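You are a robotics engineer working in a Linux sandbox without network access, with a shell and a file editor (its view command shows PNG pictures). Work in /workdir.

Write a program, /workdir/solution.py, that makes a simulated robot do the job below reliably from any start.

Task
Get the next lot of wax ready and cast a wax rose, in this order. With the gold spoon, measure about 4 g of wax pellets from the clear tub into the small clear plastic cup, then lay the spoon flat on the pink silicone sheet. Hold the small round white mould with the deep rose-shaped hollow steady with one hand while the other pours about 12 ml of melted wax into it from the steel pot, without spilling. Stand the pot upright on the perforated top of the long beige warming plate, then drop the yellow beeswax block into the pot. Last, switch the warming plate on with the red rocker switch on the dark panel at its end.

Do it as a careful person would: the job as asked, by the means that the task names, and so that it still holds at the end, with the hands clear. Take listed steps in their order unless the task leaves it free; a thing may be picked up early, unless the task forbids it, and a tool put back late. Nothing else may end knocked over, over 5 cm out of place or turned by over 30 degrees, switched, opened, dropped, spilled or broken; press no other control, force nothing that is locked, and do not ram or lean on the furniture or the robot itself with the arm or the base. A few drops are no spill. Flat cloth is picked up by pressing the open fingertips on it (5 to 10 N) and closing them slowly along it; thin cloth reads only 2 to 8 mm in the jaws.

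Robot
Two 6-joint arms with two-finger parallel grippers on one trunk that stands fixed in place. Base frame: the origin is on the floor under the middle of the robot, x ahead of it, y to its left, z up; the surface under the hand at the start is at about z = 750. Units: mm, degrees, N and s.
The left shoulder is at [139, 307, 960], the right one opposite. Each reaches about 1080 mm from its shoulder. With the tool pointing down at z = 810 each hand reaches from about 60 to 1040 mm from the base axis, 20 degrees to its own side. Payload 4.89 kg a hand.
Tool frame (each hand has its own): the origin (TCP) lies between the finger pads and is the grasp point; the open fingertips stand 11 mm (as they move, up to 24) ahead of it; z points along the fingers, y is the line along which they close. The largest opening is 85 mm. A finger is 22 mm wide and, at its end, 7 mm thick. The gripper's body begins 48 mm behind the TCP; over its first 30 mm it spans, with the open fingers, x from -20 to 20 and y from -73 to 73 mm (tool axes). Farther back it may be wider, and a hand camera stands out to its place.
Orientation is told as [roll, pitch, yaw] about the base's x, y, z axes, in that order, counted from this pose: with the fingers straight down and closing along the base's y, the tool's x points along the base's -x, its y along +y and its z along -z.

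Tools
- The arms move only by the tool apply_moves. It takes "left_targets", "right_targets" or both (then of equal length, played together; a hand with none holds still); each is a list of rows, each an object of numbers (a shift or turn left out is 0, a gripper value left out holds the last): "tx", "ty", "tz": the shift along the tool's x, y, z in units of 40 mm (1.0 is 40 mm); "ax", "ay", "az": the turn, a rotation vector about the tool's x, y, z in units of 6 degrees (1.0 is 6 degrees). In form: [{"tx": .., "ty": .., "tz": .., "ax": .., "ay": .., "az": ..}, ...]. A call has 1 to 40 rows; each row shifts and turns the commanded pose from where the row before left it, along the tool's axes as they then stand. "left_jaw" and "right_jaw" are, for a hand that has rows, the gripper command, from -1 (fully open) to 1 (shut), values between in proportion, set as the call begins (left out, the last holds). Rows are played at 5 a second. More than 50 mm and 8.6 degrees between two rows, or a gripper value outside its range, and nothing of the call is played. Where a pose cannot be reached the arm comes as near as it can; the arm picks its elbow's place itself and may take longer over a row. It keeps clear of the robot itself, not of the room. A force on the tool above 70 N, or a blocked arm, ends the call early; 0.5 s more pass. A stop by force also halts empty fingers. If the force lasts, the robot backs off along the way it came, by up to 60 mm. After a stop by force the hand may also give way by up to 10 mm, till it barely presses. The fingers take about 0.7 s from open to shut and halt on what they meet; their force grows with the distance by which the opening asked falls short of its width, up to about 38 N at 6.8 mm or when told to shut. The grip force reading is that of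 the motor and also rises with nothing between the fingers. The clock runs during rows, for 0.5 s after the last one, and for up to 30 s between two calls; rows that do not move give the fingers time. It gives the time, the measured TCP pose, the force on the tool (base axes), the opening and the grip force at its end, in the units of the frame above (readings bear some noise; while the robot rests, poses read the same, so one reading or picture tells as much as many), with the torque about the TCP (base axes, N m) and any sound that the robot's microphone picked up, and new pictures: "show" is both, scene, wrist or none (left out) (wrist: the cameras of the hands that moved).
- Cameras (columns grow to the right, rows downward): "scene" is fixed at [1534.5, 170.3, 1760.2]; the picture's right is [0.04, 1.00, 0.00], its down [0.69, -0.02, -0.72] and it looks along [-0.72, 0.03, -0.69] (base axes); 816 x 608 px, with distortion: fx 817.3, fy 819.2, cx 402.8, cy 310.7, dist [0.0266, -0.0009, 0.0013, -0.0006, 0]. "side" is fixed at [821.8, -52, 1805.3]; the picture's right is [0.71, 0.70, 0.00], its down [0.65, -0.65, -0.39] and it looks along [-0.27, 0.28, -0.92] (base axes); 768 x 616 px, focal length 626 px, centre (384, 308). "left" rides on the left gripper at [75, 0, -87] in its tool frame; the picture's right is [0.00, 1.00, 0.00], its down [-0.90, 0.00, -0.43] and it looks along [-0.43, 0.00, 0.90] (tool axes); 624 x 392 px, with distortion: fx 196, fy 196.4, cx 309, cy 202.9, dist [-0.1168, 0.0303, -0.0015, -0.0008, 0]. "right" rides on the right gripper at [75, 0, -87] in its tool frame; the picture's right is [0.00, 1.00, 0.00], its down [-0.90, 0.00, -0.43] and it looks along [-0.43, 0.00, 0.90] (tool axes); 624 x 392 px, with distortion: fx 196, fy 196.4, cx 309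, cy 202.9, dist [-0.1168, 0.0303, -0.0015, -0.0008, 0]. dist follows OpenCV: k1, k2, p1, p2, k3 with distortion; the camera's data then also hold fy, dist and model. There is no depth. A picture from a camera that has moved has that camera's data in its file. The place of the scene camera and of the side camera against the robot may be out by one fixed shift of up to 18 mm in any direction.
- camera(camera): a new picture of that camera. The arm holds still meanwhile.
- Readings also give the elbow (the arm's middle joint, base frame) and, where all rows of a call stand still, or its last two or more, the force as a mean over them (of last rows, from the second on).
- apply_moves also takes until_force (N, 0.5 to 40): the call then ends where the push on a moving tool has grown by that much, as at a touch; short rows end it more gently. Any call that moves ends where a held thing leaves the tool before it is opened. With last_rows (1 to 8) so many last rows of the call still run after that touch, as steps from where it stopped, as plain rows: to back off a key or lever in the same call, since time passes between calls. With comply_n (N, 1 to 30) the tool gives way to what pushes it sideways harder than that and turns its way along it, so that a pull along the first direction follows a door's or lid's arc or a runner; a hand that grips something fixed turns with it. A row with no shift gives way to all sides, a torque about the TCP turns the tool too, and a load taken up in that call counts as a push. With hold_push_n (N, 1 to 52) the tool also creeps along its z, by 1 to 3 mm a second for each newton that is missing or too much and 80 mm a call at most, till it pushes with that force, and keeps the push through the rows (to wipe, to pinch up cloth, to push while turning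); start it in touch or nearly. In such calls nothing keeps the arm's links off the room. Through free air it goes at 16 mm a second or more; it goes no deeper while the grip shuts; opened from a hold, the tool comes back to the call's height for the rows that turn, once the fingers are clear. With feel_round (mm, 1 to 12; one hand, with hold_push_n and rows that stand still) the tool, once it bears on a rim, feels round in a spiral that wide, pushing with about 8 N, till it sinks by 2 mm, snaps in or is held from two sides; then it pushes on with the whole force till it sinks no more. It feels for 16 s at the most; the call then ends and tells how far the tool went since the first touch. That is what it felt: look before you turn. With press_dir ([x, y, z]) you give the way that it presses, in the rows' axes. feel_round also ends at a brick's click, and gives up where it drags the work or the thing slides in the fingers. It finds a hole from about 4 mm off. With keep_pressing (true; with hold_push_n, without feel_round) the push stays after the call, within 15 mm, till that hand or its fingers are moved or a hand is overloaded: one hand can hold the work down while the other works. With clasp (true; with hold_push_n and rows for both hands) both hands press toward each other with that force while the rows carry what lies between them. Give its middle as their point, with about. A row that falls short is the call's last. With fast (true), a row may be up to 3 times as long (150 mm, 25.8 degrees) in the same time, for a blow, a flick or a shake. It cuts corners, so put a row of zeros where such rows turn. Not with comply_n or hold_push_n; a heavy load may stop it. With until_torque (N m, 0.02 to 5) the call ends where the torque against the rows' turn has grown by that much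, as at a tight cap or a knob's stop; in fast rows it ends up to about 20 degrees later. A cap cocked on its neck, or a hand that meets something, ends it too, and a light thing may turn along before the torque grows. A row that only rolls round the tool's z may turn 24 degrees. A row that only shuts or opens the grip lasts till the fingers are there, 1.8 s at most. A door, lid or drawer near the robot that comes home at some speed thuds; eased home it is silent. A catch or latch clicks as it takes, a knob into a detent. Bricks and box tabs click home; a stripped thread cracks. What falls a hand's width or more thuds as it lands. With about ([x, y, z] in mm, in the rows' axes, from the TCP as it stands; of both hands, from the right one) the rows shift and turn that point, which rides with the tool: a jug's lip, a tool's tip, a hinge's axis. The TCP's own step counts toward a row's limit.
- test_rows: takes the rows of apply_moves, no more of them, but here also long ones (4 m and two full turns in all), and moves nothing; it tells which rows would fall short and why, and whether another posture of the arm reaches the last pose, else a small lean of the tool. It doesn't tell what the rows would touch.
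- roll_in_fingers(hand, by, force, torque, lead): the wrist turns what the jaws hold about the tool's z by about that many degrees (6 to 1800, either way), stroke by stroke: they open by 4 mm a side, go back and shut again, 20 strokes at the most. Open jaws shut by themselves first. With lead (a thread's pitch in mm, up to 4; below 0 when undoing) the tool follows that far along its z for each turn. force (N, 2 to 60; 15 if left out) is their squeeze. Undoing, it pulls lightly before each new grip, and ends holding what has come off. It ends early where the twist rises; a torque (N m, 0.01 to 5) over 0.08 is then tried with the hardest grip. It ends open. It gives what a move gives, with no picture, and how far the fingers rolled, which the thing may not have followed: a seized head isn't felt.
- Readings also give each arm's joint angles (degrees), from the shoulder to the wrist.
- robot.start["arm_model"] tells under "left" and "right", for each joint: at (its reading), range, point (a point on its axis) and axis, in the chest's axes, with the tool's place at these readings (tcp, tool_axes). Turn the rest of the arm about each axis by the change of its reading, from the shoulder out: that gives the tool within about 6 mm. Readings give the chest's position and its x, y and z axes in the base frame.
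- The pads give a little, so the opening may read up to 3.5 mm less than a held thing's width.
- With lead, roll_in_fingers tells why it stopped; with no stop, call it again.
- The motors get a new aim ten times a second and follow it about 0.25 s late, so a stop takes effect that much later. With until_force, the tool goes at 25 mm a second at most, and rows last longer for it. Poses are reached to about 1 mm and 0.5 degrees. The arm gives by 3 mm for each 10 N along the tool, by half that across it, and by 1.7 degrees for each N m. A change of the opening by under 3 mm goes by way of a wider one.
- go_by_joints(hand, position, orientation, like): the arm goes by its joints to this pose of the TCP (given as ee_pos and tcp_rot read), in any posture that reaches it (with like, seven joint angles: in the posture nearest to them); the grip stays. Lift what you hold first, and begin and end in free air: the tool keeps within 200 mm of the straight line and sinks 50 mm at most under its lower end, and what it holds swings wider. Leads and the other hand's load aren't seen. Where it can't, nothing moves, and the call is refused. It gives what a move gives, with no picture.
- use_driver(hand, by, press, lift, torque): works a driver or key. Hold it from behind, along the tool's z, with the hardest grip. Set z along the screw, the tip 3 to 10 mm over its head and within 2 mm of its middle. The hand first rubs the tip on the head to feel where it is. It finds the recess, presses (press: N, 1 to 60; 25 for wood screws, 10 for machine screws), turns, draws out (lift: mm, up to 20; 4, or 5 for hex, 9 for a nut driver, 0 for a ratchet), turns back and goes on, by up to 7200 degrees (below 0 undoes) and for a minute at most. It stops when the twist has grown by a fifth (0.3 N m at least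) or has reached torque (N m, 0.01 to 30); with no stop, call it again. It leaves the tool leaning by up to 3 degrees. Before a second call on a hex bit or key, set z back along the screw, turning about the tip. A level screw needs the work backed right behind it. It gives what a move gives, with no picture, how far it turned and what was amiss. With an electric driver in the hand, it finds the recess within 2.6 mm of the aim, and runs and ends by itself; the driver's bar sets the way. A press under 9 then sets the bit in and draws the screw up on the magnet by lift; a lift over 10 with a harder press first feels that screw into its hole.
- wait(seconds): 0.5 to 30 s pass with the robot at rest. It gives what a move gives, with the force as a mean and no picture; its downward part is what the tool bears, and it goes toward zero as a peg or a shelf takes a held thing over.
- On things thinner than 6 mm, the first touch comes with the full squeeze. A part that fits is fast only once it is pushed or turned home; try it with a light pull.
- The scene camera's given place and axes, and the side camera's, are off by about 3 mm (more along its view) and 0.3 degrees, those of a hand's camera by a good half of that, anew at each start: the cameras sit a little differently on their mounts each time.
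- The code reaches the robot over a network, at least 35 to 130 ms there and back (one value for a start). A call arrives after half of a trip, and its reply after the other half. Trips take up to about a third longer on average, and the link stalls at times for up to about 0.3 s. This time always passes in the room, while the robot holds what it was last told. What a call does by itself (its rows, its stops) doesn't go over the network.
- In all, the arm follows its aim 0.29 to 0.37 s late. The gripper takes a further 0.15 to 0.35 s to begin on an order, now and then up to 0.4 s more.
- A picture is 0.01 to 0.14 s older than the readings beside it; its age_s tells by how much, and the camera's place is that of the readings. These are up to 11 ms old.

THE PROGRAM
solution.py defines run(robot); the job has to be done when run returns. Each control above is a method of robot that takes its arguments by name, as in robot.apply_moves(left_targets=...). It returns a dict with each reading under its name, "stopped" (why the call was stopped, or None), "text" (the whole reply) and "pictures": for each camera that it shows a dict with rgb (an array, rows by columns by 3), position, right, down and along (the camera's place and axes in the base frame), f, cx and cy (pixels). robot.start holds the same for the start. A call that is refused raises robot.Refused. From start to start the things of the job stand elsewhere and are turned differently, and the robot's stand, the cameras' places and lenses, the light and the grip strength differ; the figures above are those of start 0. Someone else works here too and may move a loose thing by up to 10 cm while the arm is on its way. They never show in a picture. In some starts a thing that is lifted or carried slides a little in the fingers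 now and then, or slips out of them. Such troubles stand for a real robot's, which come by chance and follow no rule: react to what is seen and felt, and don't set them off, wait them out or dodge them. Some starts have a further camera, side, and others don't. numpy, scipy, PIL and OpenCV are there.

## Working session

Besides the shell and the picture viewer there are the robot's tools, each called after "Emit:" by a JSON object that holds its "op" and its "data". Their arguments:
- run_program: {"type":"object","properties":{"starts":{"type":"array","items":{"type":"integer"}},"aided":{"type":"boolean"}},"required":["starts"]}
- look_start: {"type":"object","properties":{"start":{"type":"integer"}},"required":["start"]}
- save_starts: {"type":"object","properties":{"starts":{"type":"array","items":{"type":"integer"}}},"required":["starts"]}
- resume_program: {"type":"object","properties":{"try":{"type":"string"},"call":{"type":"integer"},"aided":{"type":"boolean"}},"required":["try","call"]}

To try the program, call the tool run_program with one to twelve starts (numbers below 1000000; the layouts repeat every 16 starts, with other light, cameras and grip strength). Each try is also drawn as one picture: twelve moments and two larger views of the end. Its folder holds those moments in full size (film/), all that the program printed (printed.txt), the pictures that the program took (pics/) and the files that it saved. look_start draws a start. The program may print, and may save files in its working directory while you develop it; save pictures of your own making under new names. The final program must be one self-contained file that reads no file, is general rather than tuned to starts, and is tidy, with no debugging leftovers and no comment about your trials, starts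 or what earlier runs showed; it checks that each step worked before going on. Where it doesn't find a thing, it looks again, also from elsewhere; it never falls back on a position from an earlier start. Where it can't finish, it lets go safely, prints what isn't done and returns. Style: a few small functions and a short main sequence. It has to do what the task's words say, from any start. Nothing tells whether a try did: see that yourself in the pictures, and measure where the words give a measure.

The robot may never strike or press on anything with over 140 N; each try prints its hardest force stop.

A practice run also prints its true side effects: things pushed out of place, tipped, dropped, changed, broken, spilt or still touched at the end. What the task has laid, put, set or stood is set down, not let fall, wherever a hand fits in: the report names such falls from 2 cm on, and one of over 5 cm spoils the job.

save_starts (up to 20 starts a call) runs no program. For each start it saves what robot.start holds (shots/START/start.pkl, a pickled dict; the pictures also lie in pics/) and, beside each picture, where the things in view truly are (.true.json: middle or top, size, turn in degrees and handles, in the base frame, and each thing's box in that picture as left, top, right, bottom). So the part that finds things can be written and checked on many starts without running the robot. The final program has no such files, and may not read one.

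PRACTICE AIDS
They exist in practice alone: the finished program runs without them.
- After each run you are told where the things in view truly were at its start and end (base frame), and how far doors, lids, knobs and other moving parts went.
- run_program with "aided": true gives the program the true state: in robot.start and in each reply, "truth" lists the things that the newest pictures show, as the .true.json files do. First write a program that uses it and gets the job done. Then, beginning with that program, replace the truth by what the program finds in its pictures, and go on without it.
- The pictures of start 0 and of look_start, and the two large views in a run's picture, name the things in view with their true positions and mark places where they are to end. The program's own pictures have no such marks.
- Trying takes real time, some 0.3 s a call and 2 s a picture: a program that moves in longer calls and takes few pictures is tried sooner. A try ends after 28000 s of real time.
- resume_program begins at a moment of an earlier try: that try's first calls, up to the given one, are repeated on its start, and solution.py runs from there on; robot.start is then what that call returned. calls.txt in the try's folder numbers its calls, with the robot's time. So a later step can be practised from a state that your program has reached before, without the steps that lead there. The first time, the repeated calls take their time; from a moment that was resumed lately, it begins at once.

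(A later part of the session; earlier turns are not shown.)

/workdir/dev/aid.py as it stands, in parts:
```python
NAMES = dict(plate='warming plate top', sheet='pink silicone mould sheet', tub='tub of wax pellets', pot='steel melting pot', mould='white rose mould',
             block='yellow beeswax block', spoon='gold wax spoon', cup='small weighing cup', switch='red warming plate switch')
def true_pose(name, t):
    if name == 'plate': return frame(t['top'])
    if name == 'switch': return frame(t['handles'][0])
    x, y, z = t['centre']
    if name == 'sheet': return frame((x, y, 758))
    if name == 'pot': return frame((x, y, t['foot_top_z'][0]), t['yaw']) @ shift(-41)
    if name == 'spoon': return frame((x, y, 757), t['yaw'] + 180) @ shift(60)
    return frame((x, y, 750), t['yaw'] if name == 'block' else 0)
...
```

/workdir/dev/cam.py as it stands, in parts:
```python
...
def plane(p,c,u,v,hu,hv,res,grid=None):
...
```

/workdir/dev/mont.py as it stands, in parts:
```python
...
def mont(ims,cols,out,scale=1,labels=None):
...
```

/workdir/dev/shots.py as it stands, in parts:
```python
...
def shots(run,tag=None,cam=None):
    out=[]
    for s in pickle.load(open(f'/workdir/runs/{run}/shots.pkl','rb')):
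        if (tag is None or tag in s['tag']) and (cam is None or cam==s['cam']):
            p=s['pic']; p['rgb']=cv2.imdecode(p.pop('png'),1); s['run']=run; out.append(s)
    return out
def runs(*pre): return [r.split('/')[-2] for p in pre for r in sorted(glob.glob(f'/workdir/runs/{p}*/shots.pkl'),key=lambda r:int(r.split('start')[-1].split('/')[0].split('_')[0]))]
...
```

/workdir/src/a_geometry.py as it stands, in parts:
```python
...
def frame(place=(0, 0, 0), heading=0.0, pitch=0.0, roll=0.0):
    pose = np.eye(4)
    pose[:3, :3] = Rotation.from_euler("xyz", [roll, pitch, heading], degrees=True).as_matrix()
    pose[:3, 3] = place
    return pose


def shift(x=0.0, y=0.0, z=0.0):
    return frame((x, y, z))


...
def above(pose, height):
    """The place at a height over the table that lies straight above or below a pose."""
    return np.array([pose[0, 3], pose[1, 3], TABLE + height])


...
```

```bash
cd /workdir; cat dev/log.py dev/aid.py dev/S.py dev/cam.py; cat /tmp/x1.py /tmp/x2.py; cat dev/dry.py
```

```text
# ======== development wrapper
import os, sys, pickle, traceback, time
LOG = []; SHOTS = []
def note(*a):
    line = ' '.join(str(np.round(x, 2).tolist()) if isinstance(x, (np.ndarray, float, np.floating)) else str(x) for x in a)
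    open('log.txt', 'a').write(line + '\n')
def chain():
    f = sys._getframe(2); names = []
    while f and f.f_code.co_name != 'run':
        if f.f_code.co_name not in ('move', 'wrapped', '<genexpr>', '<listcomp>', 'real_run'): names.append(f.f_code.co_name)
        f = f.f_back
    return '/'.join(names[::-1])
class Proxy:
    def __init__(s, r): s.r = r; s.start = r.start; s.Refused = r.Refused; s.n = 0; s.truth = {}; s.job = None
    def __getattr__(s, name):
        def call(**kw):
            r = getattr(s.r, name)(**kw); s.n += 1; tag = chain()
            h = 'left' if 'left_targets' in kw or kw.get('camera') == 'left' else 'right'
            extra = [l for l in r['text'].split('\n') if not l.startswith(('time_s', 'left', 'right', 'chest', 'truth'))]
            note(s.n, r['time_s'], tag, h[0], len(kw.get(h + '_targets', ())), r[h + '_ee_pos'], r[h + '_tcp_rot'], 'F', r[h + '_wrist_force'], 'w', r[h + '_gripper_width'], r[h + '_grip_force'], str(extra)[:260] if extra else '')
            if r.get('pictures'):
                s.truth = {t['name']: t for t in r.get('truth', [])}
                for c, p in r['pictures'].items():
                    hand = getattr(s.job, c, None)
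                    SHOTS.append(dict(n=s.n, tag=tag, cam=c, t=r['time_s'], truth=s.truth, pic={**{k: v for k, v in p.items() if k != 'rgb'}, 'png': cv2.imencode('.png', p['rgb'])[1]},
                        reply={k: v for k, v in r.items() if k.startswith(('left_', 'right_'))}, things=dict(s.job.left.things), held=hand and hand.held, grip=hand and hand.grip, extra=dict(EXTRA)))
            return r
        return call
EXTRA = {}
real_run, real_job = run, Job
def Job(robot):
    robot.job = real_job(robot); return robot.job
def run(robot):
    global PROXY, START
    PROXY = Proxy(robot); t0 = time.time()
    try: START = int(os.getcwd().split('start')[-1].split('_')[0])
    except ValueError: START = 0
    try: real_run(PROXY)
    except Exception as e:
        note(traceback.format_exc()); print('EXC', repr(e))
    pickle.dump(SHOTS, open('shots.pkl', 'wb'))

NAMES = dict(plate='warming plate top', sheet='pink silicone mould sheet', tub='tub of wax pellets', pot='steel melting pot', mould='white rose mould',
             block='yellow beeswax block', spoon='gold wax spoon', cup='small weighing cup', switch='red warming plate switch')
def true_pose(name, t):
    if name == 'plate': return frame(t['top'])
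    if name == 'switch': return frame(t['handles'][0])
    x, y, z = t['centre']
    if name == 'sheet': return frame((x, y, 758))
    if name == 'pot': return frame((x, y, t['foot_top_z'][0]), t['yaw']) @ shift(-41)
    if name == 'spoon': return frame((x, y, 757), t['yaw'] + 180) @ shift(60)
    return frame((x, y, 750), t['yaw'] if name == 'block' else 0)
def find(name, pictures, things):
    for s in SHOTS[::-1][:len(pictures)]:
        if NAMES[name] in s['truth']: return true_pose(name, s['truth'][NAMES[name]])
import sys,glob; sys.path.insert(0,'/workdir/dev')
for f in sorted(glob.glob('/workdir/src/*.py')): exec(compile(open(f).read(),f,'exec'))
exec(open('/workdir/dev/aid.py').read().split('def find')[0])
from shots import *; from mont import mont
import cam
np.set_printoptions(suppress=True,precision=1,linewidth=170)
def toolof(s,h=None):
    h=h or s['cam']; r,p,y=s['reply'][h+'_tcp_rot']; return frame(s['reply'][h+'_ee_pos'],y,p,r)@DOWN
def tp(s,name):
    t=s['truth'].get(NAMES[name]); return None if t is None else true_pose(name,t)
def dots(im,p,X,col=(0,0,255),sc=1,off=(0,0)):
    for u,v in project(p,np.asarray(X,float).reshape(-1,3)):
        u=(u-off[0]+.5)*sc-.5; v=(v-off[1]+.5)*sc-.5
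        if 0<=u<im.shape[1]-1 and 0<=v<im.shape[0]-1: im[int(round(v)),int(round(u))]=col
    return im
def segment(a,b,n=200): return np.linspace(a,b,n)
import numpy as np, cv2, json, pickle
def load(path):
    path=path.replace('.png','')
    p={k:(np.array(v) if isinstance(v,list) else v) for k,v in json.load(open(path+'.json')).items()}
    p['rgb']=cv2.imread(path+'.png')[:,:,::-1].copy(); return p
def project(p,X):
    X=np.asarray(X,float)-p['position']
    z=X@p['along']; x=X@p['right']/z; y=X@p['down']/z
    k1,k2,p1,p2,k3=p.get('dist',np.zeros(5)); r=x*x+y*y; g=1+r*(k1+r*(k2+r*k3))
    u=p['f']*(x*g+2*p1*x*y+p2*(r+2*x*x))+p['cx']; v=p.get('fy',p['f'])*(y*g+p1*(r+2*y*y)+2*p2*x*y)+p['cy']
    return np.where((z>1)[...,None],np.stack([u,v],-1),-1e4)
def ray(p,uv):
    uv=np.asarray(uv,float); K=np.array([[p['f'],0,p['cx']],[0,p.get('fy',p['f']),p['cy']],[0,0,1]])
    n=cv2.undistortPointsIter(uv.reshape(-1,1,2),K,np.array(p.get('dist',np.zeros(5)),float),None,None,(3,50,1e-7)).reshape(uv.shape)
    return n[...,:1]*p['right']+n[...,1:]*p['down']+p['along']
def hit(p,uv,z):
    d=ray(p,uv); return p['position']+d*((z-p['position'][2])/d[...,2:])
def tri(obs):
    A=np.zeros((3,3));b=np.zeros(3)
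    for p,uv in obs:
        d=ray(p,uv); d/=np.linalg.norm(d); M=np.eye(3)-np.outer(d,d); A+=M; b+=M@p['position']
    X=np.linalg.solve(A,b); return X,[np.round(project(p,X)-uv,1) for p,uv in obs]
def plane(p,c,u,v,hu,hv,res,grid=None):
    a=np.arange(-hu,hu,res); b=np.arange(-hv,hv,res)
    X=np.asarray(c,float)+a[None,:,None]*np.asarray(u,float)+b[:,None,None]*np.asarray(v,float)
    m=project(p,X).astype(np.float32)
    im=cv2.remap(p['rgb'],m[...,0],m[...,1],cv2.INTER_CUBIC)[:,:,::-1].copy()
    if grid:
        for t in np.arange(-(hu//grid)*grid,hu,grid):
            x=int(round((t+hu)/res)); cv2.line(im,(x,0),(x,6),(0,0,255),1); cv2.putText(im,'%g'%t,(x-8,18),0,.33,(0,0,255),1)
            for s in np.arange(-(hv//grid)*grid,hv,grid): cv2.circle(im,(x,int(round((s+hv)/res))),1,(0,0,255),-1)
        for s in np.arange(-(hv//grid)*grid,hv,grid): cv2.putText(im,'%g'%s,(0,int((s+hv)/res)+4),0,.33,(0,0,255),1)
    return im
def top(p,c,hu,hv,res,grid=None): return plane(p,c,[0,1,0],[1,0,0],hu,hv,res,grid)

_n = [0]
def spoonful(hand):
    hand.look(); c = chain()
    if 'tip_into_cup' in c:
        _n[0] += 1
        return 1.2 if _n[0] % 2 else 0
    if PROXY.job.grams > 3.5:
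        EXTRA['shed'] = EXTRA.get('shed', 0) + 1
        return 1.2 if EXTRA['shed'] < 8 else .5
    return 1.2
_cpg = check_pot_grip
def check_pot_grip(hand):
    share = _cpg(hand); d = inv(hand.grip @ inv(LOADS['pot'][0])); note('POTGRIP', share, (d @ [0, 0, 61, 1])[:3], turn_between(np.eye(4), d))
def fill_mould(job, azimuth, spout):
    note('PLAN', azimuth, spout); left = job.left
    left.look()
    for tilt in [46, 48, 50, 52, 52.5 + .5 * (START % 5)]:
        EXTRA['tilt'] = tilt
        pour_once(job.right, azimuth, spout, tilt); left.look()
    job.right.travel(pouring(left.things['mould'], azimuth, spout, 0, 150)); left.look()
    base = left.aim; up = shift(z=110) @ base; s = -np.sign(left.reply['left_joint angles'][6])
    left.move(up, step=15)
    way = [up @ frame(heading=s * a) for a in (60, 120, 170)]
    if posture(1, np.array([up] + way))[0] < 0: way = [up @ frame(heading=-s * a) for a in (60, 120, 170)]
    left.move(*way, turn=6, rest=20); left.move(*way[1::-1], up); left.move(base, step=10); left.look()

_cpg = check_pot_grip
def check_pot_grip(hand):
    old = hand.grip; share = _cpg(hand); d = inv(hand.grip @ inv(LOADS['pot'][0])); note('POTGRIP', share, (d @ [0, 0, 61, 1])[:3], turn_between(np.eye(4), d))
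    if 'take_pot' not in chain(): hand.grip = old
def pour_once(hand, azimuth, spout, tilt):
    check_pot_grip(hand); back = EXTRA['back']
    way = np.array([pouring(hand.things['mould'], azimuth, spout, *stage) for stage in ((0, 70), (25, 45), (42, back), (tilt, back))])
    hand.move(*way[:3], step=12, turn=3)
    hand.move(way[3], turn=0.6)
    for k in range(4 if tilt > 49 else 0): EXTRA['flow'] = k; hand.other.look()
    EXTRA['flow'] = None
    hand.move(rest=3); EXTRA['real'] = np.degrees(np.arccos((hand.tool() @ inv(hand.grip))[2, 2])); note('TILT', tilt, EXTRA['real'])
    hand.move(way[2], turn=2, rest=3)
    hand.move(way[1], way[0], step=12, turn=3)
def fill_mould(job, azimuth, spout):
    note('PLAN', azimuth, spout); left = job.left; k = ORDER.index(START) if START in ORDER else 0
    EXTRA.update(back=(0, 4, 8)[k % 3], az=azimuth, spout=spout)
    left.look()
    for tilt in [[47, 51.5], [47, 51, 52.5], [47, 51, 52, 53], [47, 52, 53.5], [47, 50, 51, 52, 53, 54], [47, 52, 55]][k // 2]:
        EXTRA['tilt'] = tilt
        pour_once(job.right, azimuth, spout, tilt); left.look()
ORDER = [4, 5, 6, 7, 8, 10, 11, 12, 13, 15, 17, 18]
def dump(job):
    job.left.park(); h = job.right; T = h.things
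    spots = sorted([(x, y) for x in (450, 520, 590) for y in range(-450, 1, 50)], key=lambda p: -min(200, min(norm(T[n][:2, 3] - p) for n in ('mould', 'cup', 'tub', 'block'))))[:6]
    ways = [(0, [frame((x, y, 880), az) @ frame(heading=-90 * sp, roll=-sp * t) @ shift(0, -63 * sp, -61) for t in (0, 30, 60, 80, 100)]) for x, y in spots for az in range(0, 360, 30) for sp in (1, -1)]
    way = ways[h.choose(ways)][1]; h.travel(way[0], turn=5); h.move(*way[1:], turn=3, rest=25); h.look()
def real_run(robot):
    job = Job(robot)
    survey(job.left, job.right)
    job.right.park()
    if POUR: cast_rose(job)
    else: take_pot(job.right)
    dump(job)
"""kinematic dry run of solution.py with true places"""
import sys,os,pickle,copy,numpy as np; sys.path.insert(0,'/workdir/dev')
from truth import truth
src=open('/workdir/solution.py').read()
def dry(i,seed=None):
    os.makedirs(f'/tmp/dry/start{i}',exist_ok=True); os.chdir(f'/tmp/dry/start{i}')
    if os.path.exists('log.txt'): os.remove('log.txt')
    g={}; exec(src,g); frame,DOWN,shift=g['frame'],g['DOWN'],g['shift']; Rotation=g['Rotation']
    T=copy.deepcopy(truth(i)); T['red warming plate switch']=dict(name='red warming plate switch',handles=[np.array(T['warming plate top']['top'])+[60,169,-73]])
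    if seed is not None:
        rng=np.random.default_rng(seed*100+i); L=['tub of wax pellets','steel melting pot','white rose mould','yellow beeswax block','gold wax spoon','small weighing cup']
        def discs(n):
            t=T[n]; d=np.array([np.cos(np.radians(t['yaw'])),np.sin(np.radians(t['yaw']))]); c=np.array(t['centre'][:2])
            return {'steel melting pot':[(c-41*d,74),(c+90*d,30),(c+130*d,25),(c-130*d,25)],'gold wax spoon':[(c+k*d,15) for k in(-60,-30,0,30,60)]}.get(n,[(c,t['size'][0]/2)])
        for n in rng.permutation(L)[:2]:
            old=dict(T[n])
            for k in range(200):
                a=rng.uniform(0,6.3); T[n]['centre']=list(np.array(old['centre'])+rng.uniform(50,100)*np.array([np.cos(a),np.sin(a),0])); T[n]['yaw']=old['yaw']+rng.uniform(-25,25)
                if all(300<c[0]-r and c[0]+r<(T['warming plate top']['top'][0]-85) and c[1]+r<640 for c,r in discs(n)) and all(np.linalg.norm(c-d)>r+s+20 for m in L if m!=n for c,r in discs(n) for d,s in discs(m)): break
            else: T[n]=old
    st=pickle.load(open(f'/workdir/shots/{i}/start.pkl','rb'))
    class R:
        class Refused(Exception): pass
        start=st; t=0; w={'left':85,'right':85}; spare=99
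        P={h:frame(st[h+'_ee_pos'])@DOWN for h in('left','right')}
        def apply_moves(s,**kw):
            h='left' if 'left_targets' in kw else 'right'; c=g['chain'].__call__() if 0 else ''; f=sys._getframe()
            while f: c+=f.f_code.co_name+' '+str(f.f_locals.get('name','') if f.f_code.co_name=='pick_up' else ''); f=f.f_back
            rows=kw[h+'_targets']; assert 0<len(rows)<=40; Ps=[s.P[h]]; stop=None
            if 'until_force' in kw and ('set_down' in c or 'switch_on' in c): rows=rows[:len(rows)//2]; stop='as much as was asked'
            for r in rows:
                t=np.array([r.get(k,0) for k in('tx','ty','tz')])*40; a=np.array([r.get(k,0) for k in('ax','ay','az')])*6
                assert np.linalg.norm(t)<50 and np.linalg.norm(a)<8.6
                M=np.eye(4); M[:3,3]=t; M[:3,:3]=Rotation.from_rotvec(a,degrees=True).as_matrix(); Ps.append(Ps[-1]@M)
            s.P[h]=Ps[-1]; s.t+=.6+.2*len(rows); s.spare=min(s.spare,g['posture'](1 if h=='left' else -1,np.array(Ps))[0])
            if h+'_jaw' in kw:
                w=(1-kw[h+'_jaw'])*42.5; s.w[h]=max(w,(4.3 if 'spoon' in c else 36 if 'pot' in c else 29) if 'pick_up' in c else 66 if 'hold_mould' in c else 0)
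            j=g['PROXY'].job
            if j.right.held=='pot':
                p=s.P['right']@np.linalg.inv(j.right.grip); T['steel melting pot'].update(centre=list((p@[41,0,38,1])[:3]),yaw=g['heading_of'](p),foot_top_z=[p[2,3],0])
            r=dict(stopped=stop,text='',time_s=round(s.t,1),truth=list(copy.deepcopy(T).values()))
            for k in s.P: r.update({k+'_ee_pos':s.P[k][:3,3].round(1).tolist(),k+'_tcp_rot':Rotation.from_matrix((s.P[k]@DOWN)[:3,:3]).as_euler('xyz',degrees=True).round(2).tolist(),k+'_gripper_width':s.w[k],k+'_grip_force':0,k+'_wrist_force':[0,0,0],k+'_joint angles':[1]*7})
            if 'show' in kw: r['pictures']={h:dict(st['pictures'][h],rgb=np.zeros((4,4,3),np.uint8))}
            return r
    def cpg(hand): hand.look(); hand.grip=np.linalg.inv(shift(68,0,60)@frame(pitch=-9)@shift(-68,0,-60))@g['LOADS']['pot'][0]; return 1
    g['check_pot_grip']=cpg
    if os.path.exists('/workdir/dev/dry_patch.py'): exec(open('/workdir/dev/dry_patch.py').read(),g)
    low=[99,'']; br=g['Hand'].travel
    def travel(self,goal,**o):
        room=self.route(goal)[0]
        if room<low[0]: low[:]=room,g['chain']()
        br(self,goal,**o)
    g['Hand'].travel=travel
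    import time; t=time.time(); r=R(); g['run'](r); print(i,seed,'t %.0f cpu %.1f spare %.0f room %.0f %s'%(r.t,time.time()-t,r.spare,*low))
if __name__=='__main__':
    for seed in ([int(a) for a in sys.argv[1:]] or [None]):
        for i in range(16): dry(i,seed)
```

```bash
cd /workdir; cat dev/shots.py dev/mont.py dev/truth.py; ls runs | tr '\n' ' '; python3 - <<'E'
import sys; sys.path.insert(0,'/workdir')
from dev.S import *
S=shots('010_start0')
for s in S: print(s['n'],s['tag'],s['cam'],s['held'],np.round(s['pic']['position']),list(s['truth'].keys()).__len__())
E
```

```text
import pickle,cv2,numpy as np,glob
def shots(run,tag=None,cam=None):
    out=[]
    for s in pickle.load(open(f'/workdir/runs/{run}/shots.pkl','rb')):
        if (tag is None or tag in s['tag']) and (cam is None or cam==s['cam']):
            p=s['pic']; p['rgb']=cv2.imdecode(p.pop('png'),1); s['run']=run; out.append(s)
    return out
def runs(*pre): return [r.split('/')[-2] for p in pre for r in sorted(glob.glob(f'/workdir/runs/{p}*/shots.pkl'),key=lambda r:int(r.split('start')[-1].split('/')[0].split('_')[0]))]
def bgr(s,crop=None):
    i=s['pic']['rgb'][:,:,::-1]
    return i if crop is None else i[crop[1]:crop[3],crop[0]:crop[2]]
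import sys,cv2,numpy as np
def mont(ims,cols,out,scale=1,labels=None):
    h=max(i.shape[0] for i in ims); w=max(i.shape[1] for i in ims)
    rows=(len(ims)+cols-1)//cols
    M=np.zeros((rows*int(h*scale),cols*int(w*scale),3),np.uint8)
    for k,i in enumerate(ims):
        if i.ndim==2: i=np.dstack([i]*3)
        i=cv2.resize(i,None,fx=scale,fy=scale,interpolation=cv2.INTER_CUBIC)[:int(h*scale),:int(w*scale)].copy()
        if labels: cv2.putText(i,str(labels[k]),(4,14),0,.5,(0,255,255),1)
        y,x=(k//cols)*int(h*scale),(k%cols)*int(w*scale)
        M[y:y+i.shape[0],x:x+i.shape[1]]=i
    cv2.imwrite(out,M)
if __name__=='__main__':
    out,cols,scale=sys.argv[1],int(sys.argv[2]),float(sys.argv[3]); crop=None; fs=sys.argv[4:]
    if ',' in fs[0]: crop=list(map(int,fs[0].split(','))); fs=fs[1:]
    ims=[cv2.imread(f) for f in fs]
    if crop: ims=[i[crop[1]:crop[3],crop[0]:crop[2]] for i in ims]
    mont(ims,cols,out,scale,[f.split('/')[-1] for f in fs])
import json,glob,numpy as np
def truth(i):
    T={}
    for f in glob.glob(f'/workdir/shots/{i}/pics/*.true.json'):
        for t in json.load(open(f))['things']: T[t['name']]=t
    return T
002_start0 003_start0 004_start0 005_start4 006_start4 007_start20 007_start4 009_start100 009_start116 009_start132 009_start148 009_start164 009_start180 009_start20 009_start36 009_start4 009_start52 009_start68 009_start84 010_start0 010_start1 010_start14 010_start2 010_start3 010_start9 011_start10 011_start11 011_start12 011_start13 011_start15 011_start17 011_start18 011_start4 011_start5 011_start6 011_start7 011_start8 2 survey/look right None [ 449.  -50. 1168.] 13
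4 survey/look right None [ 451. -281. 1168.] 13
6 survey/look left None [ 449.  480. 1168.] 15
8 survey/look left None [ 449.  231. 1167.] 12
10 survey/look left None [ 782.  342. 1168.] 16
13 measure_pellets/pick_up/approach/locate/look left None [348. 281. 962.] 13
20 measure_pellets/scoop/approach/locate/look left spoon [453. 534. 964.] 16
24 measure_pellets/scoop/spoonful/look left spoon [454. 554. 944.] 16
26 measure_pellets/tip_into_cup/approach/locate/look left spoon [516. 130. 948.] 16
27 measure_pellets/tip_into_cup/spoonful/look left spoon [516. 130. 948.] 16
31 measure_pellets/tip_into_cup/spoonful/look left spoon [516. 131. 950.] 16
33 measure_pellets/scoop/approach/locate/look left spoon [448. 535. 964.] 16
37 measure_pellets/scoop/spoonful/look left spoon [460. 553. 942.] 15
39 measure_pellets/tip_into_cup/approach/locate/look left spoon [516. 130. 952.] 16
40 measure_pellets/tip_into_cup/spoonful/look left spoon [516. 130. 952.] 16
44 measure_pellets/tip_into_cup/spoonful/look left spoon [517. 130. 952.] 16
46 measure_pellets/scoop/approach/locate/look left spoon [449. 536. 964.] 16
50 measure_pellets/scoop/spoonful/look left spoon [460. 554. 941.] 15
52 measure_pellets/tip_into_cup/approach/locate/look left spoon [518. 131. 952.] 16
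53 measure_pellets/tip_into_cup/spoonful/look left spoon [518. 131. 952.] 16
57 measure_pellets/tip_into_cup/spoonful/look left spoon [516. 130. 951.] 16
59 measure_pellets/scoop/approach/locate/look left spoon [450. 538. 965.] 16
63 measure_pellets/scoop/spoonful/look left spoon [461. 556. 942.] 15
66 measure_pellets/scoop/spoonful/look left spoon [460. 556. 943.] 15
69 measure_pellets/scoop/spoonful/look left spoon [460. 556. 943.] 15
72 measure_pellets/scoop/spoonful/look left spoon [460. 555. 942.] 15
75 measure_pellets/scoop/spoonful/look left spoon [460. 555. 942.] 15
78 measure_pellets/scoop/spoonful/look left spoon [461. 555. 943.] 15
81 measure_pellets/scoop/spoonful/look left spoon [459. 556. 943.] 15
84 measure_pellets/scoop/spoonful/look left spoon [460. 555. 943.] 15
86 measure_pellets/tip_into_cup/approach/locate/look left spoon [517. 129. 948.] 16
87 measure_pellets/tip_into_cup/spoonful/look left spoon [517. 129. 948.] 16
91 measure_pellets/tip_into_cup/spoonful/look left spoon [517. 130. 949.] 16
93 lay_spoon/approach/locate/look left spoon [817. 476. 973.] 16
98 lay_spoon/look left None [818. 474. 952.] 15
101 cast_rose/take_pot/pick_up/approach/locate/look right None [ 500. -136.  974.] 16
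106 cast_rose/take_pot/check_pot_grip/check_pot_grip/look right pot [ 500. -101.  957.] 16
110 cast_rose/hold_mould/locate/look left None [638.  41. 958.] 16
114 cast_rose/fill_mould/look left None [629. -16. 883.] 16
115 cast_rose/fill_mould/pour_once/check_pot_grip/check_pot_grip/look right pot [ 517. -162.  958.] 16
120 cast_rose/fill_mould/look left None [629. -16. 883.] 16
121 cast_rose/fill_mould/pour_once/check_pot_grip/check_pot_grip/look right pot [ 519. -163.  957.] 16
126 cast_rose/fill_mould/look left None [629. -16. 882.] 16
127 cast_rose/fill_mould/pour_once/check_pot_grip/check_pot_grip/look right pot [ 518. -163.  957.] 16
132 cast_rose/fill_mould/look left None [629. -16. 882.] 16
133 cast_rose/fill_mould/pour_once/check_pot_grip/check_pot_grip/look right pot [ 518. -163.  958.] 16
138 cast_rose/fill_mould/look left None [629. -16. 882.] 16
139 cast_rose/fill_mould/pour_once/check_pot_grip/check_pot_grip/look right pot [ 518. -164.  957.] 16
144 cast_rose/fill_mould/look left None [629. -16. 882.] 16
146 cast_rose/fill_mould/look left None [629. -16. 882.] 16
152 cast_rose/fill_mould/look left None [629. -15. 883.] 16
156 stand_pot/take_pot/check_pot_grip/check_pot_grip/look right pot [ 443. -192.  957.] 13
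159 stand_pot/look right pot [ 778.  186. 1052.] 16
164 stand_pot/look right None [ 774.  140. 1087.] 16
167 drop_block/pick_up/approach/locate/look left None [459. 233. 957.] 16
173 drop_block/approach/locate/look left block [ 772.  224. 1086.] 16
178 drop_block/look left None [ 770.  226. 1083.] 16
180 switch_on/approach/locate/look left None [836. 502. 935.] 16
185 switch_on/look left None [836. 500. 935.] 16
```

View /workdir/start0/pics/000_scene.png

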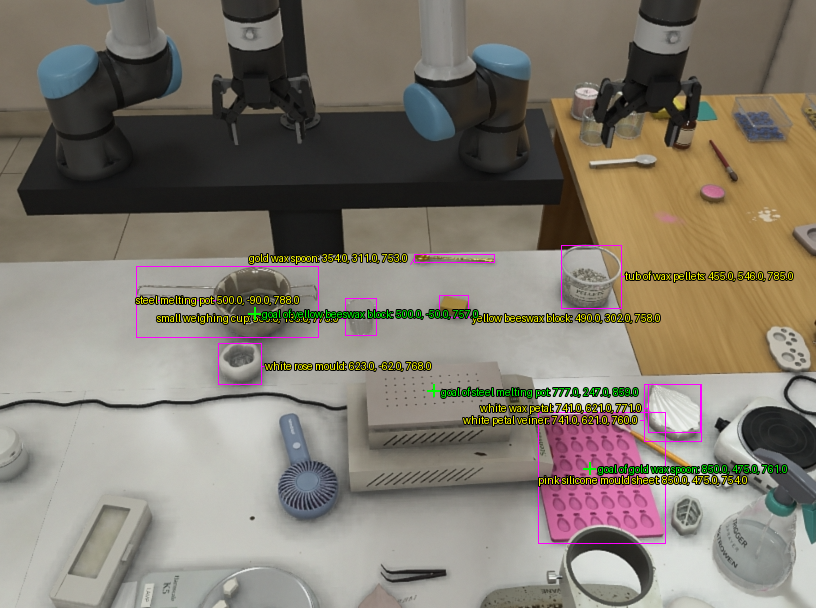

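```bash
cd /workdir; python3 - <<'E'
import sys; sys.path.insert(0,'/workdir')
from dev.S import *
S=shots('010_start0','survey')
mont([bgr(s) for s in S],2,'/tmp/a.png',1.0)
E
```

```text
(no output)
```

View /tmp/a.png

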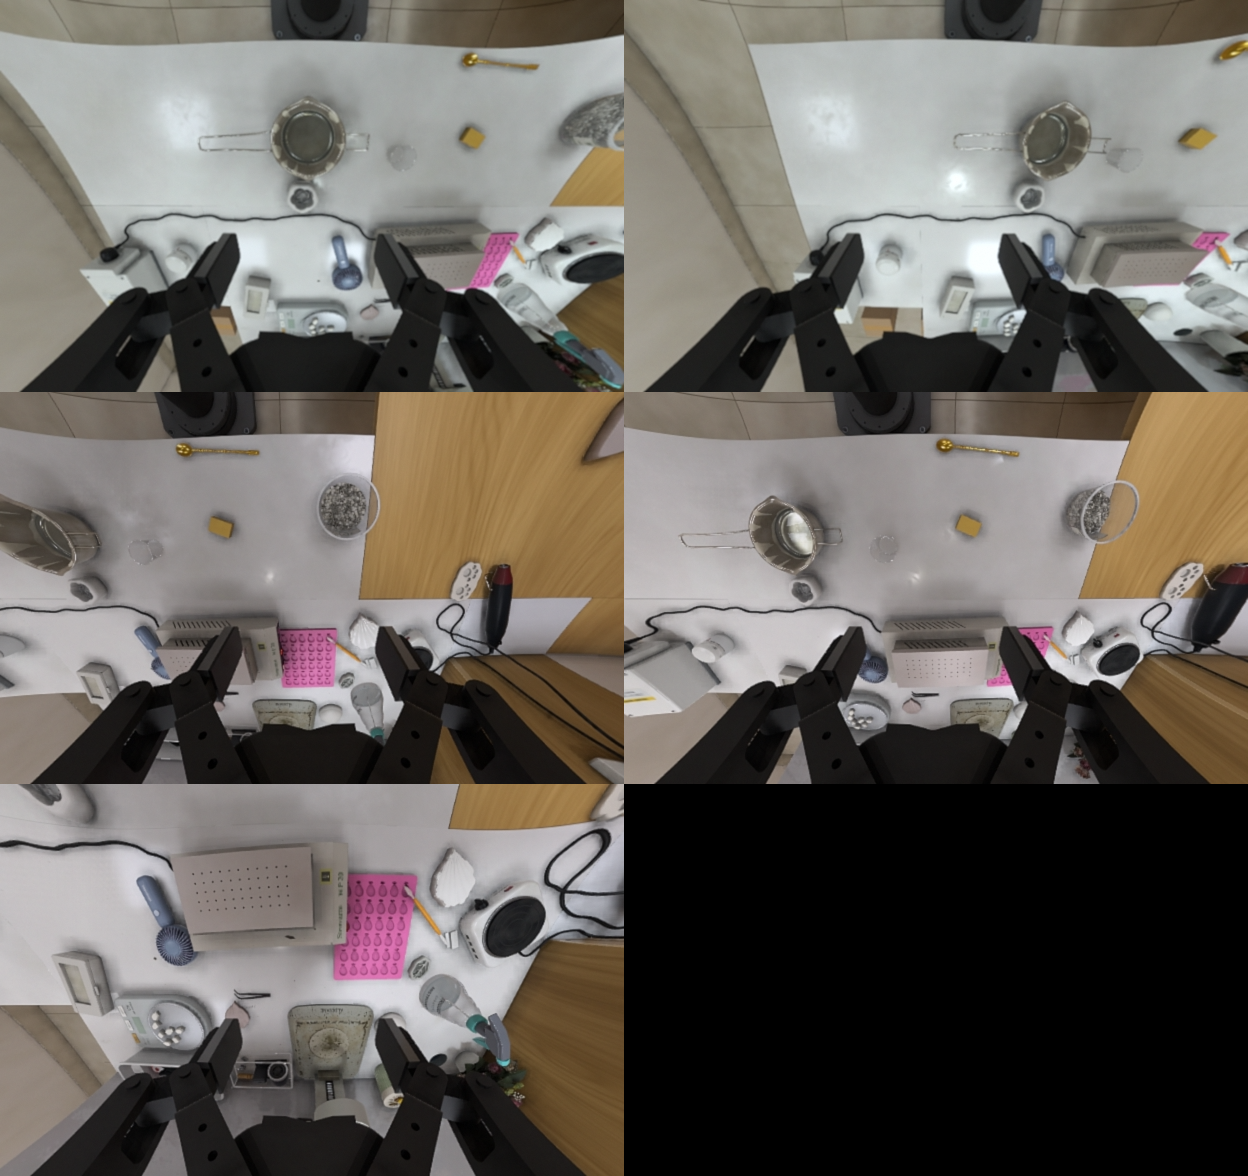

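```bash
cd /workdir; python3 - <<'E'
import sys; sys.path.insert(0,'/workdir')
from dev.S import *
S=shots('010_start1')
ims=[];L=[]
for tag in ['measure_pellets/pick_up','scoop/approach','tip_into_cup/approach','lay_spoon/approach','lay_spoon/look','take_pot/pick_up','hold_mould/locate','stand_pot/look','drop_block/pick_up','drop_block/approach','drop_block/look','switch_on/approach']:
    s=[s for s in S if tag in s['tag']][0]; ims.append(bgr(s,(62,0,562,290))); L.append(tag)
mont(ims,3,'/tmp/a.png',1.0,L)
E
```

```text
(no output)
```

View /tmp/a.png

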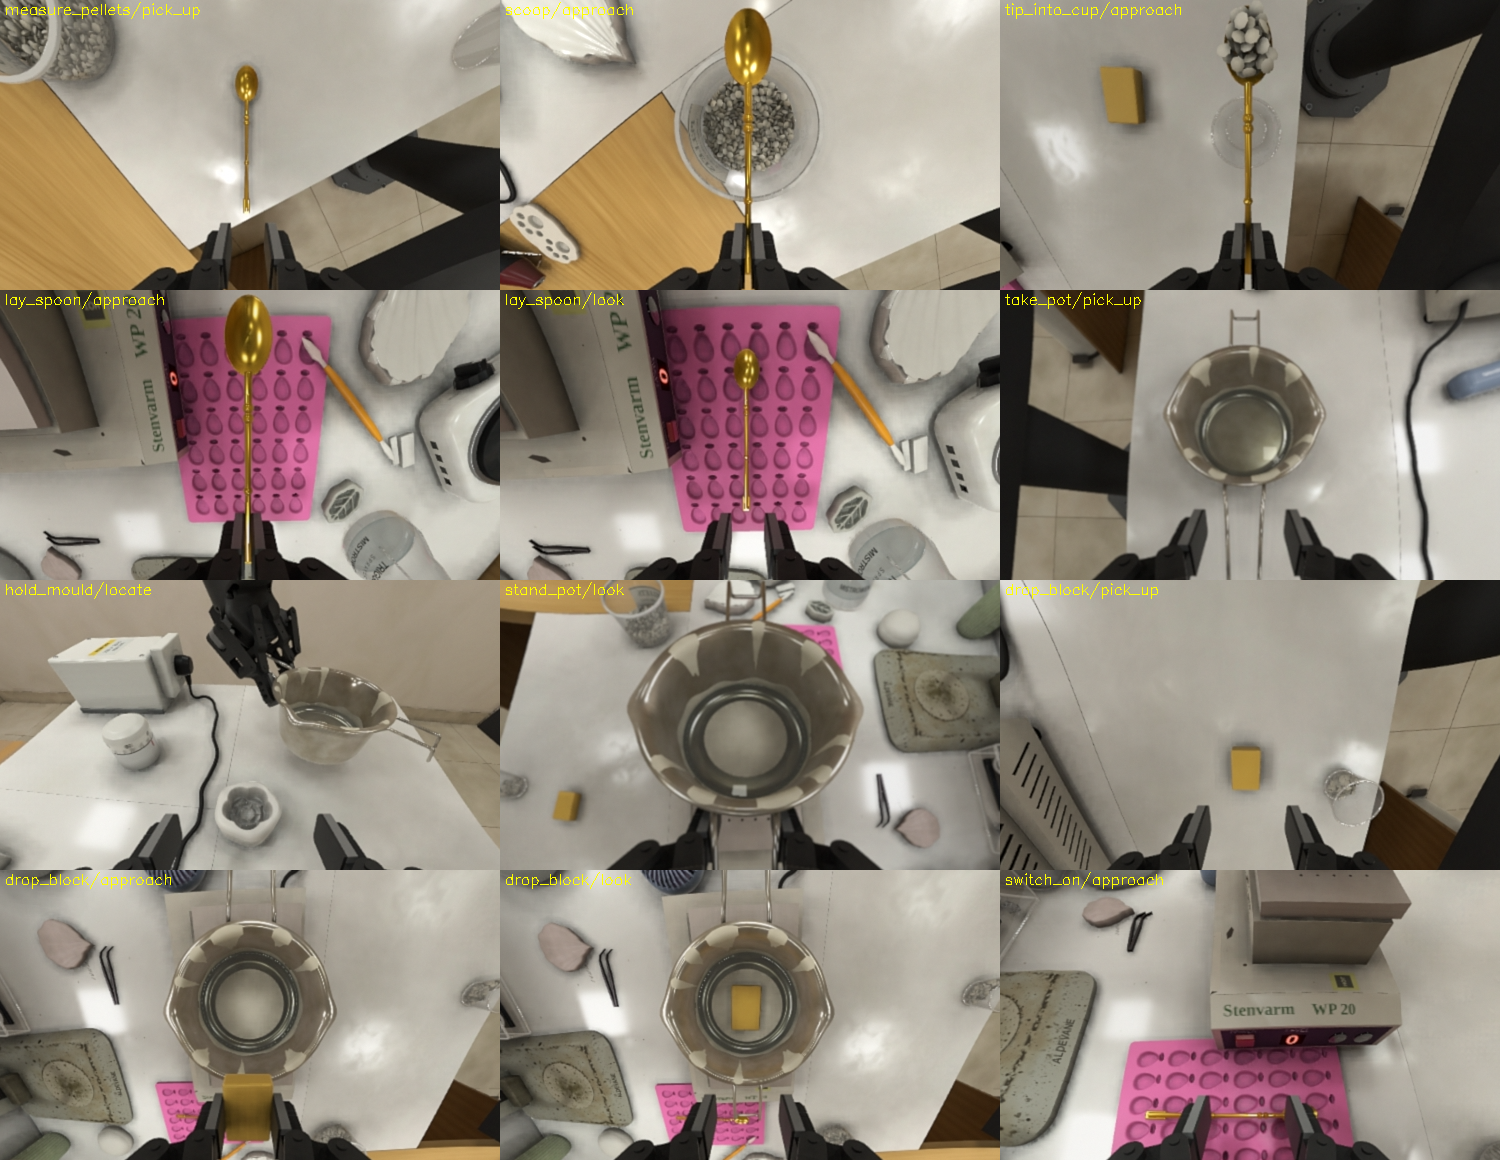

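```bash
cd /workdir; cat > dev/D.py <<'E'
from dev.S import *
def alltruth(S):
    T={}
    for s in S:
        for k,v in s['truth'].items(): T.setdefault(k,v)
    return T
def offn(p,X): d=np.asarray(X)[:3]-p['position']; return np.degrees(np.arctan2(norm(d[:2]),-d[2]))
E
python3 - <<'E'
import sys; sys.path.insert(0,'/workdir')
from dev.D import *
ims=[];L=[]
for name,z in (('cup',795),('mould',786),('tub',820)):
  for r in runs('010','011'):
    S=shots(r,'survey'); T=alltruth(S); P=true_pose(name,T[NAMES[name]]); X=above(P,z-750)
    s=min(S,key=lambda s:offn(s['pic'],X))
    ims.append(cam.top(s['pic'],X,75,75,1.0)); L.append('%s %.0f'%(r.split('start')[1],offn(s['pic'],X)))
mont(ims,9,'/tmp/a.png',1.0,L)
# moved things
for r in runs('010','011'):
    S=shots(r); T=alltruth(S)
    for n in ('tub','pot','mould','block','spoon','cup','sheet'):
        c0=np.array(T[NAMES[n]]['centre'])
        for s in S:
            t=s['truth'].get(NAMES[n])
            if t and norm(np.array(t['centre'])-c0)>12:
                if not (n=='pot' and 'check_pot' in s['tag'] or n=='spoon' and 'scoop' in s['tag'] or n=='block' and 'drop_block/approach' in s['tag']): print(r,n,s['tag'],np.array(t['centre'])-c0)
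                break
E
```

```text
(no output)
```

View /tmp/a.png

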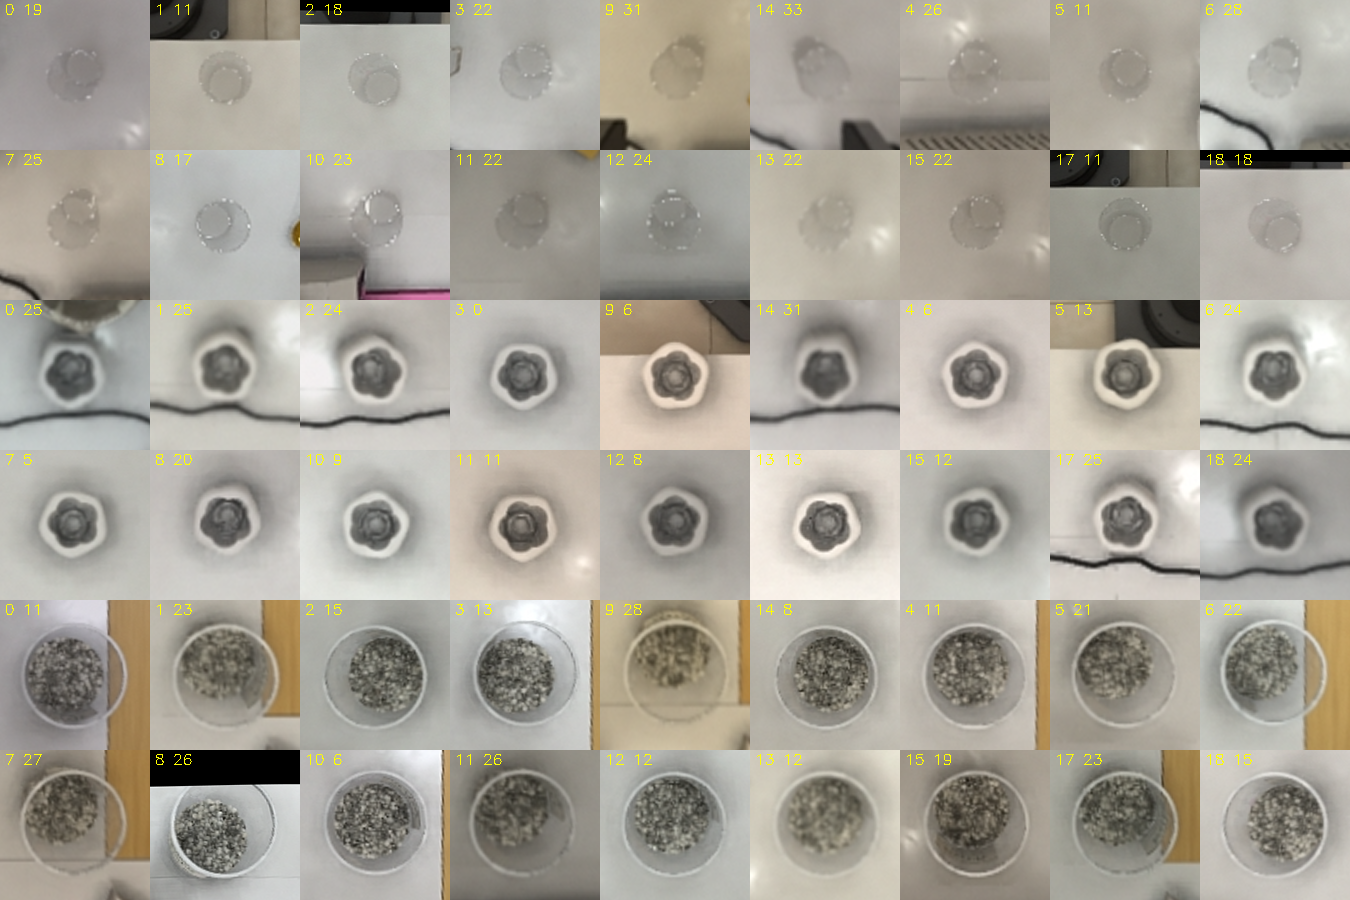

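```bash
cd /workdir; python3 - <<'E'
import sys; sys.path.insert(0,'/workdir')
from dev.D import *
# mean rectified close views in the thing's frame
def rect(s,P,z,hu,hv,res): return cam.plane(s['pic'],(P@[0,0,z,1])[:3],P[:3,0],P[:3,1],hu,hv,res,grid=20)
S=shots('010_start1'); T=alltruth(S); g=lambda t:[s for s in S if t in s['tag']]
ims=[]
s=g('take_pot/pick_up')[0]; ims.append(rect(s,tp(s,'pot')@shift(40),62,170,80,.5))
s=g('survey')[0]; ims.append(rect(s,tp(s,'pot')@shift(40),68,170,80,.5))
s=g('survey')[4]; ims.append(rect(s,tp(s,'plate')@frame(heading=90),0,170,80,.5))
s=g('measure_pellets/pick_up')[0]; ims.append(rect(s,tp(s,'spoon')@shift(-60),-2,102,48,.3))
s=g('switch_on')[0]; P=tp(s,'switch'); ims.append(cam.plane(s['pic'],P[:3,3]+[-45,0,0],[-1,0,0],[0,0,-1],102,48,.3,grid=20))
s=g('switch_on')[1]; ims.append(cam.plane(s['pic'],P[:3,3]+[-45,0,0],[-1,0,0],[0,0,-1],102,48,.3,grid=20))
print(T[NAMES['switch']],T[NAMES['plate']],T[NAMES['sheet']],T[NAMES['mould']])
mont(ims,2,'/tmp/a.png',1.0)
E
```

```text
{'name': 'red warming plate switch', 'centre': [837.0, 412.0, 781.0], 'handles': [[837.0, 416.0, 786.0]], 'moves': 'turns', 'axis': [1.0, 0.04, 0.0], 'pivot': [837.0, 411.0, 781.0], 'now': -10.0, 'shut_open': [-10.0, 10.0]} {'name': 'warming plate top', 'top': [777.0, 247.0, 859.0], 'size': [180.0, 96.0], 'yaw': -90.0} {'name': 'pink silicone mould sheet', 'centre': [850.0, 475.0, 754.0], 'size': [158.0, 216.0, 8.0], 'yaw': -89.0, 'tilt': 0, 'foot_top_z': [750.0, 758.0]} {'name': 'white rose mould', 'centre': [627.0, -298.0, 768.0], 'size': [66.0, 66.0, 36.0], 'yaw': -108.0, 'tilt': 0, 'foot_top_z': [750.0, 786.0]}
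```

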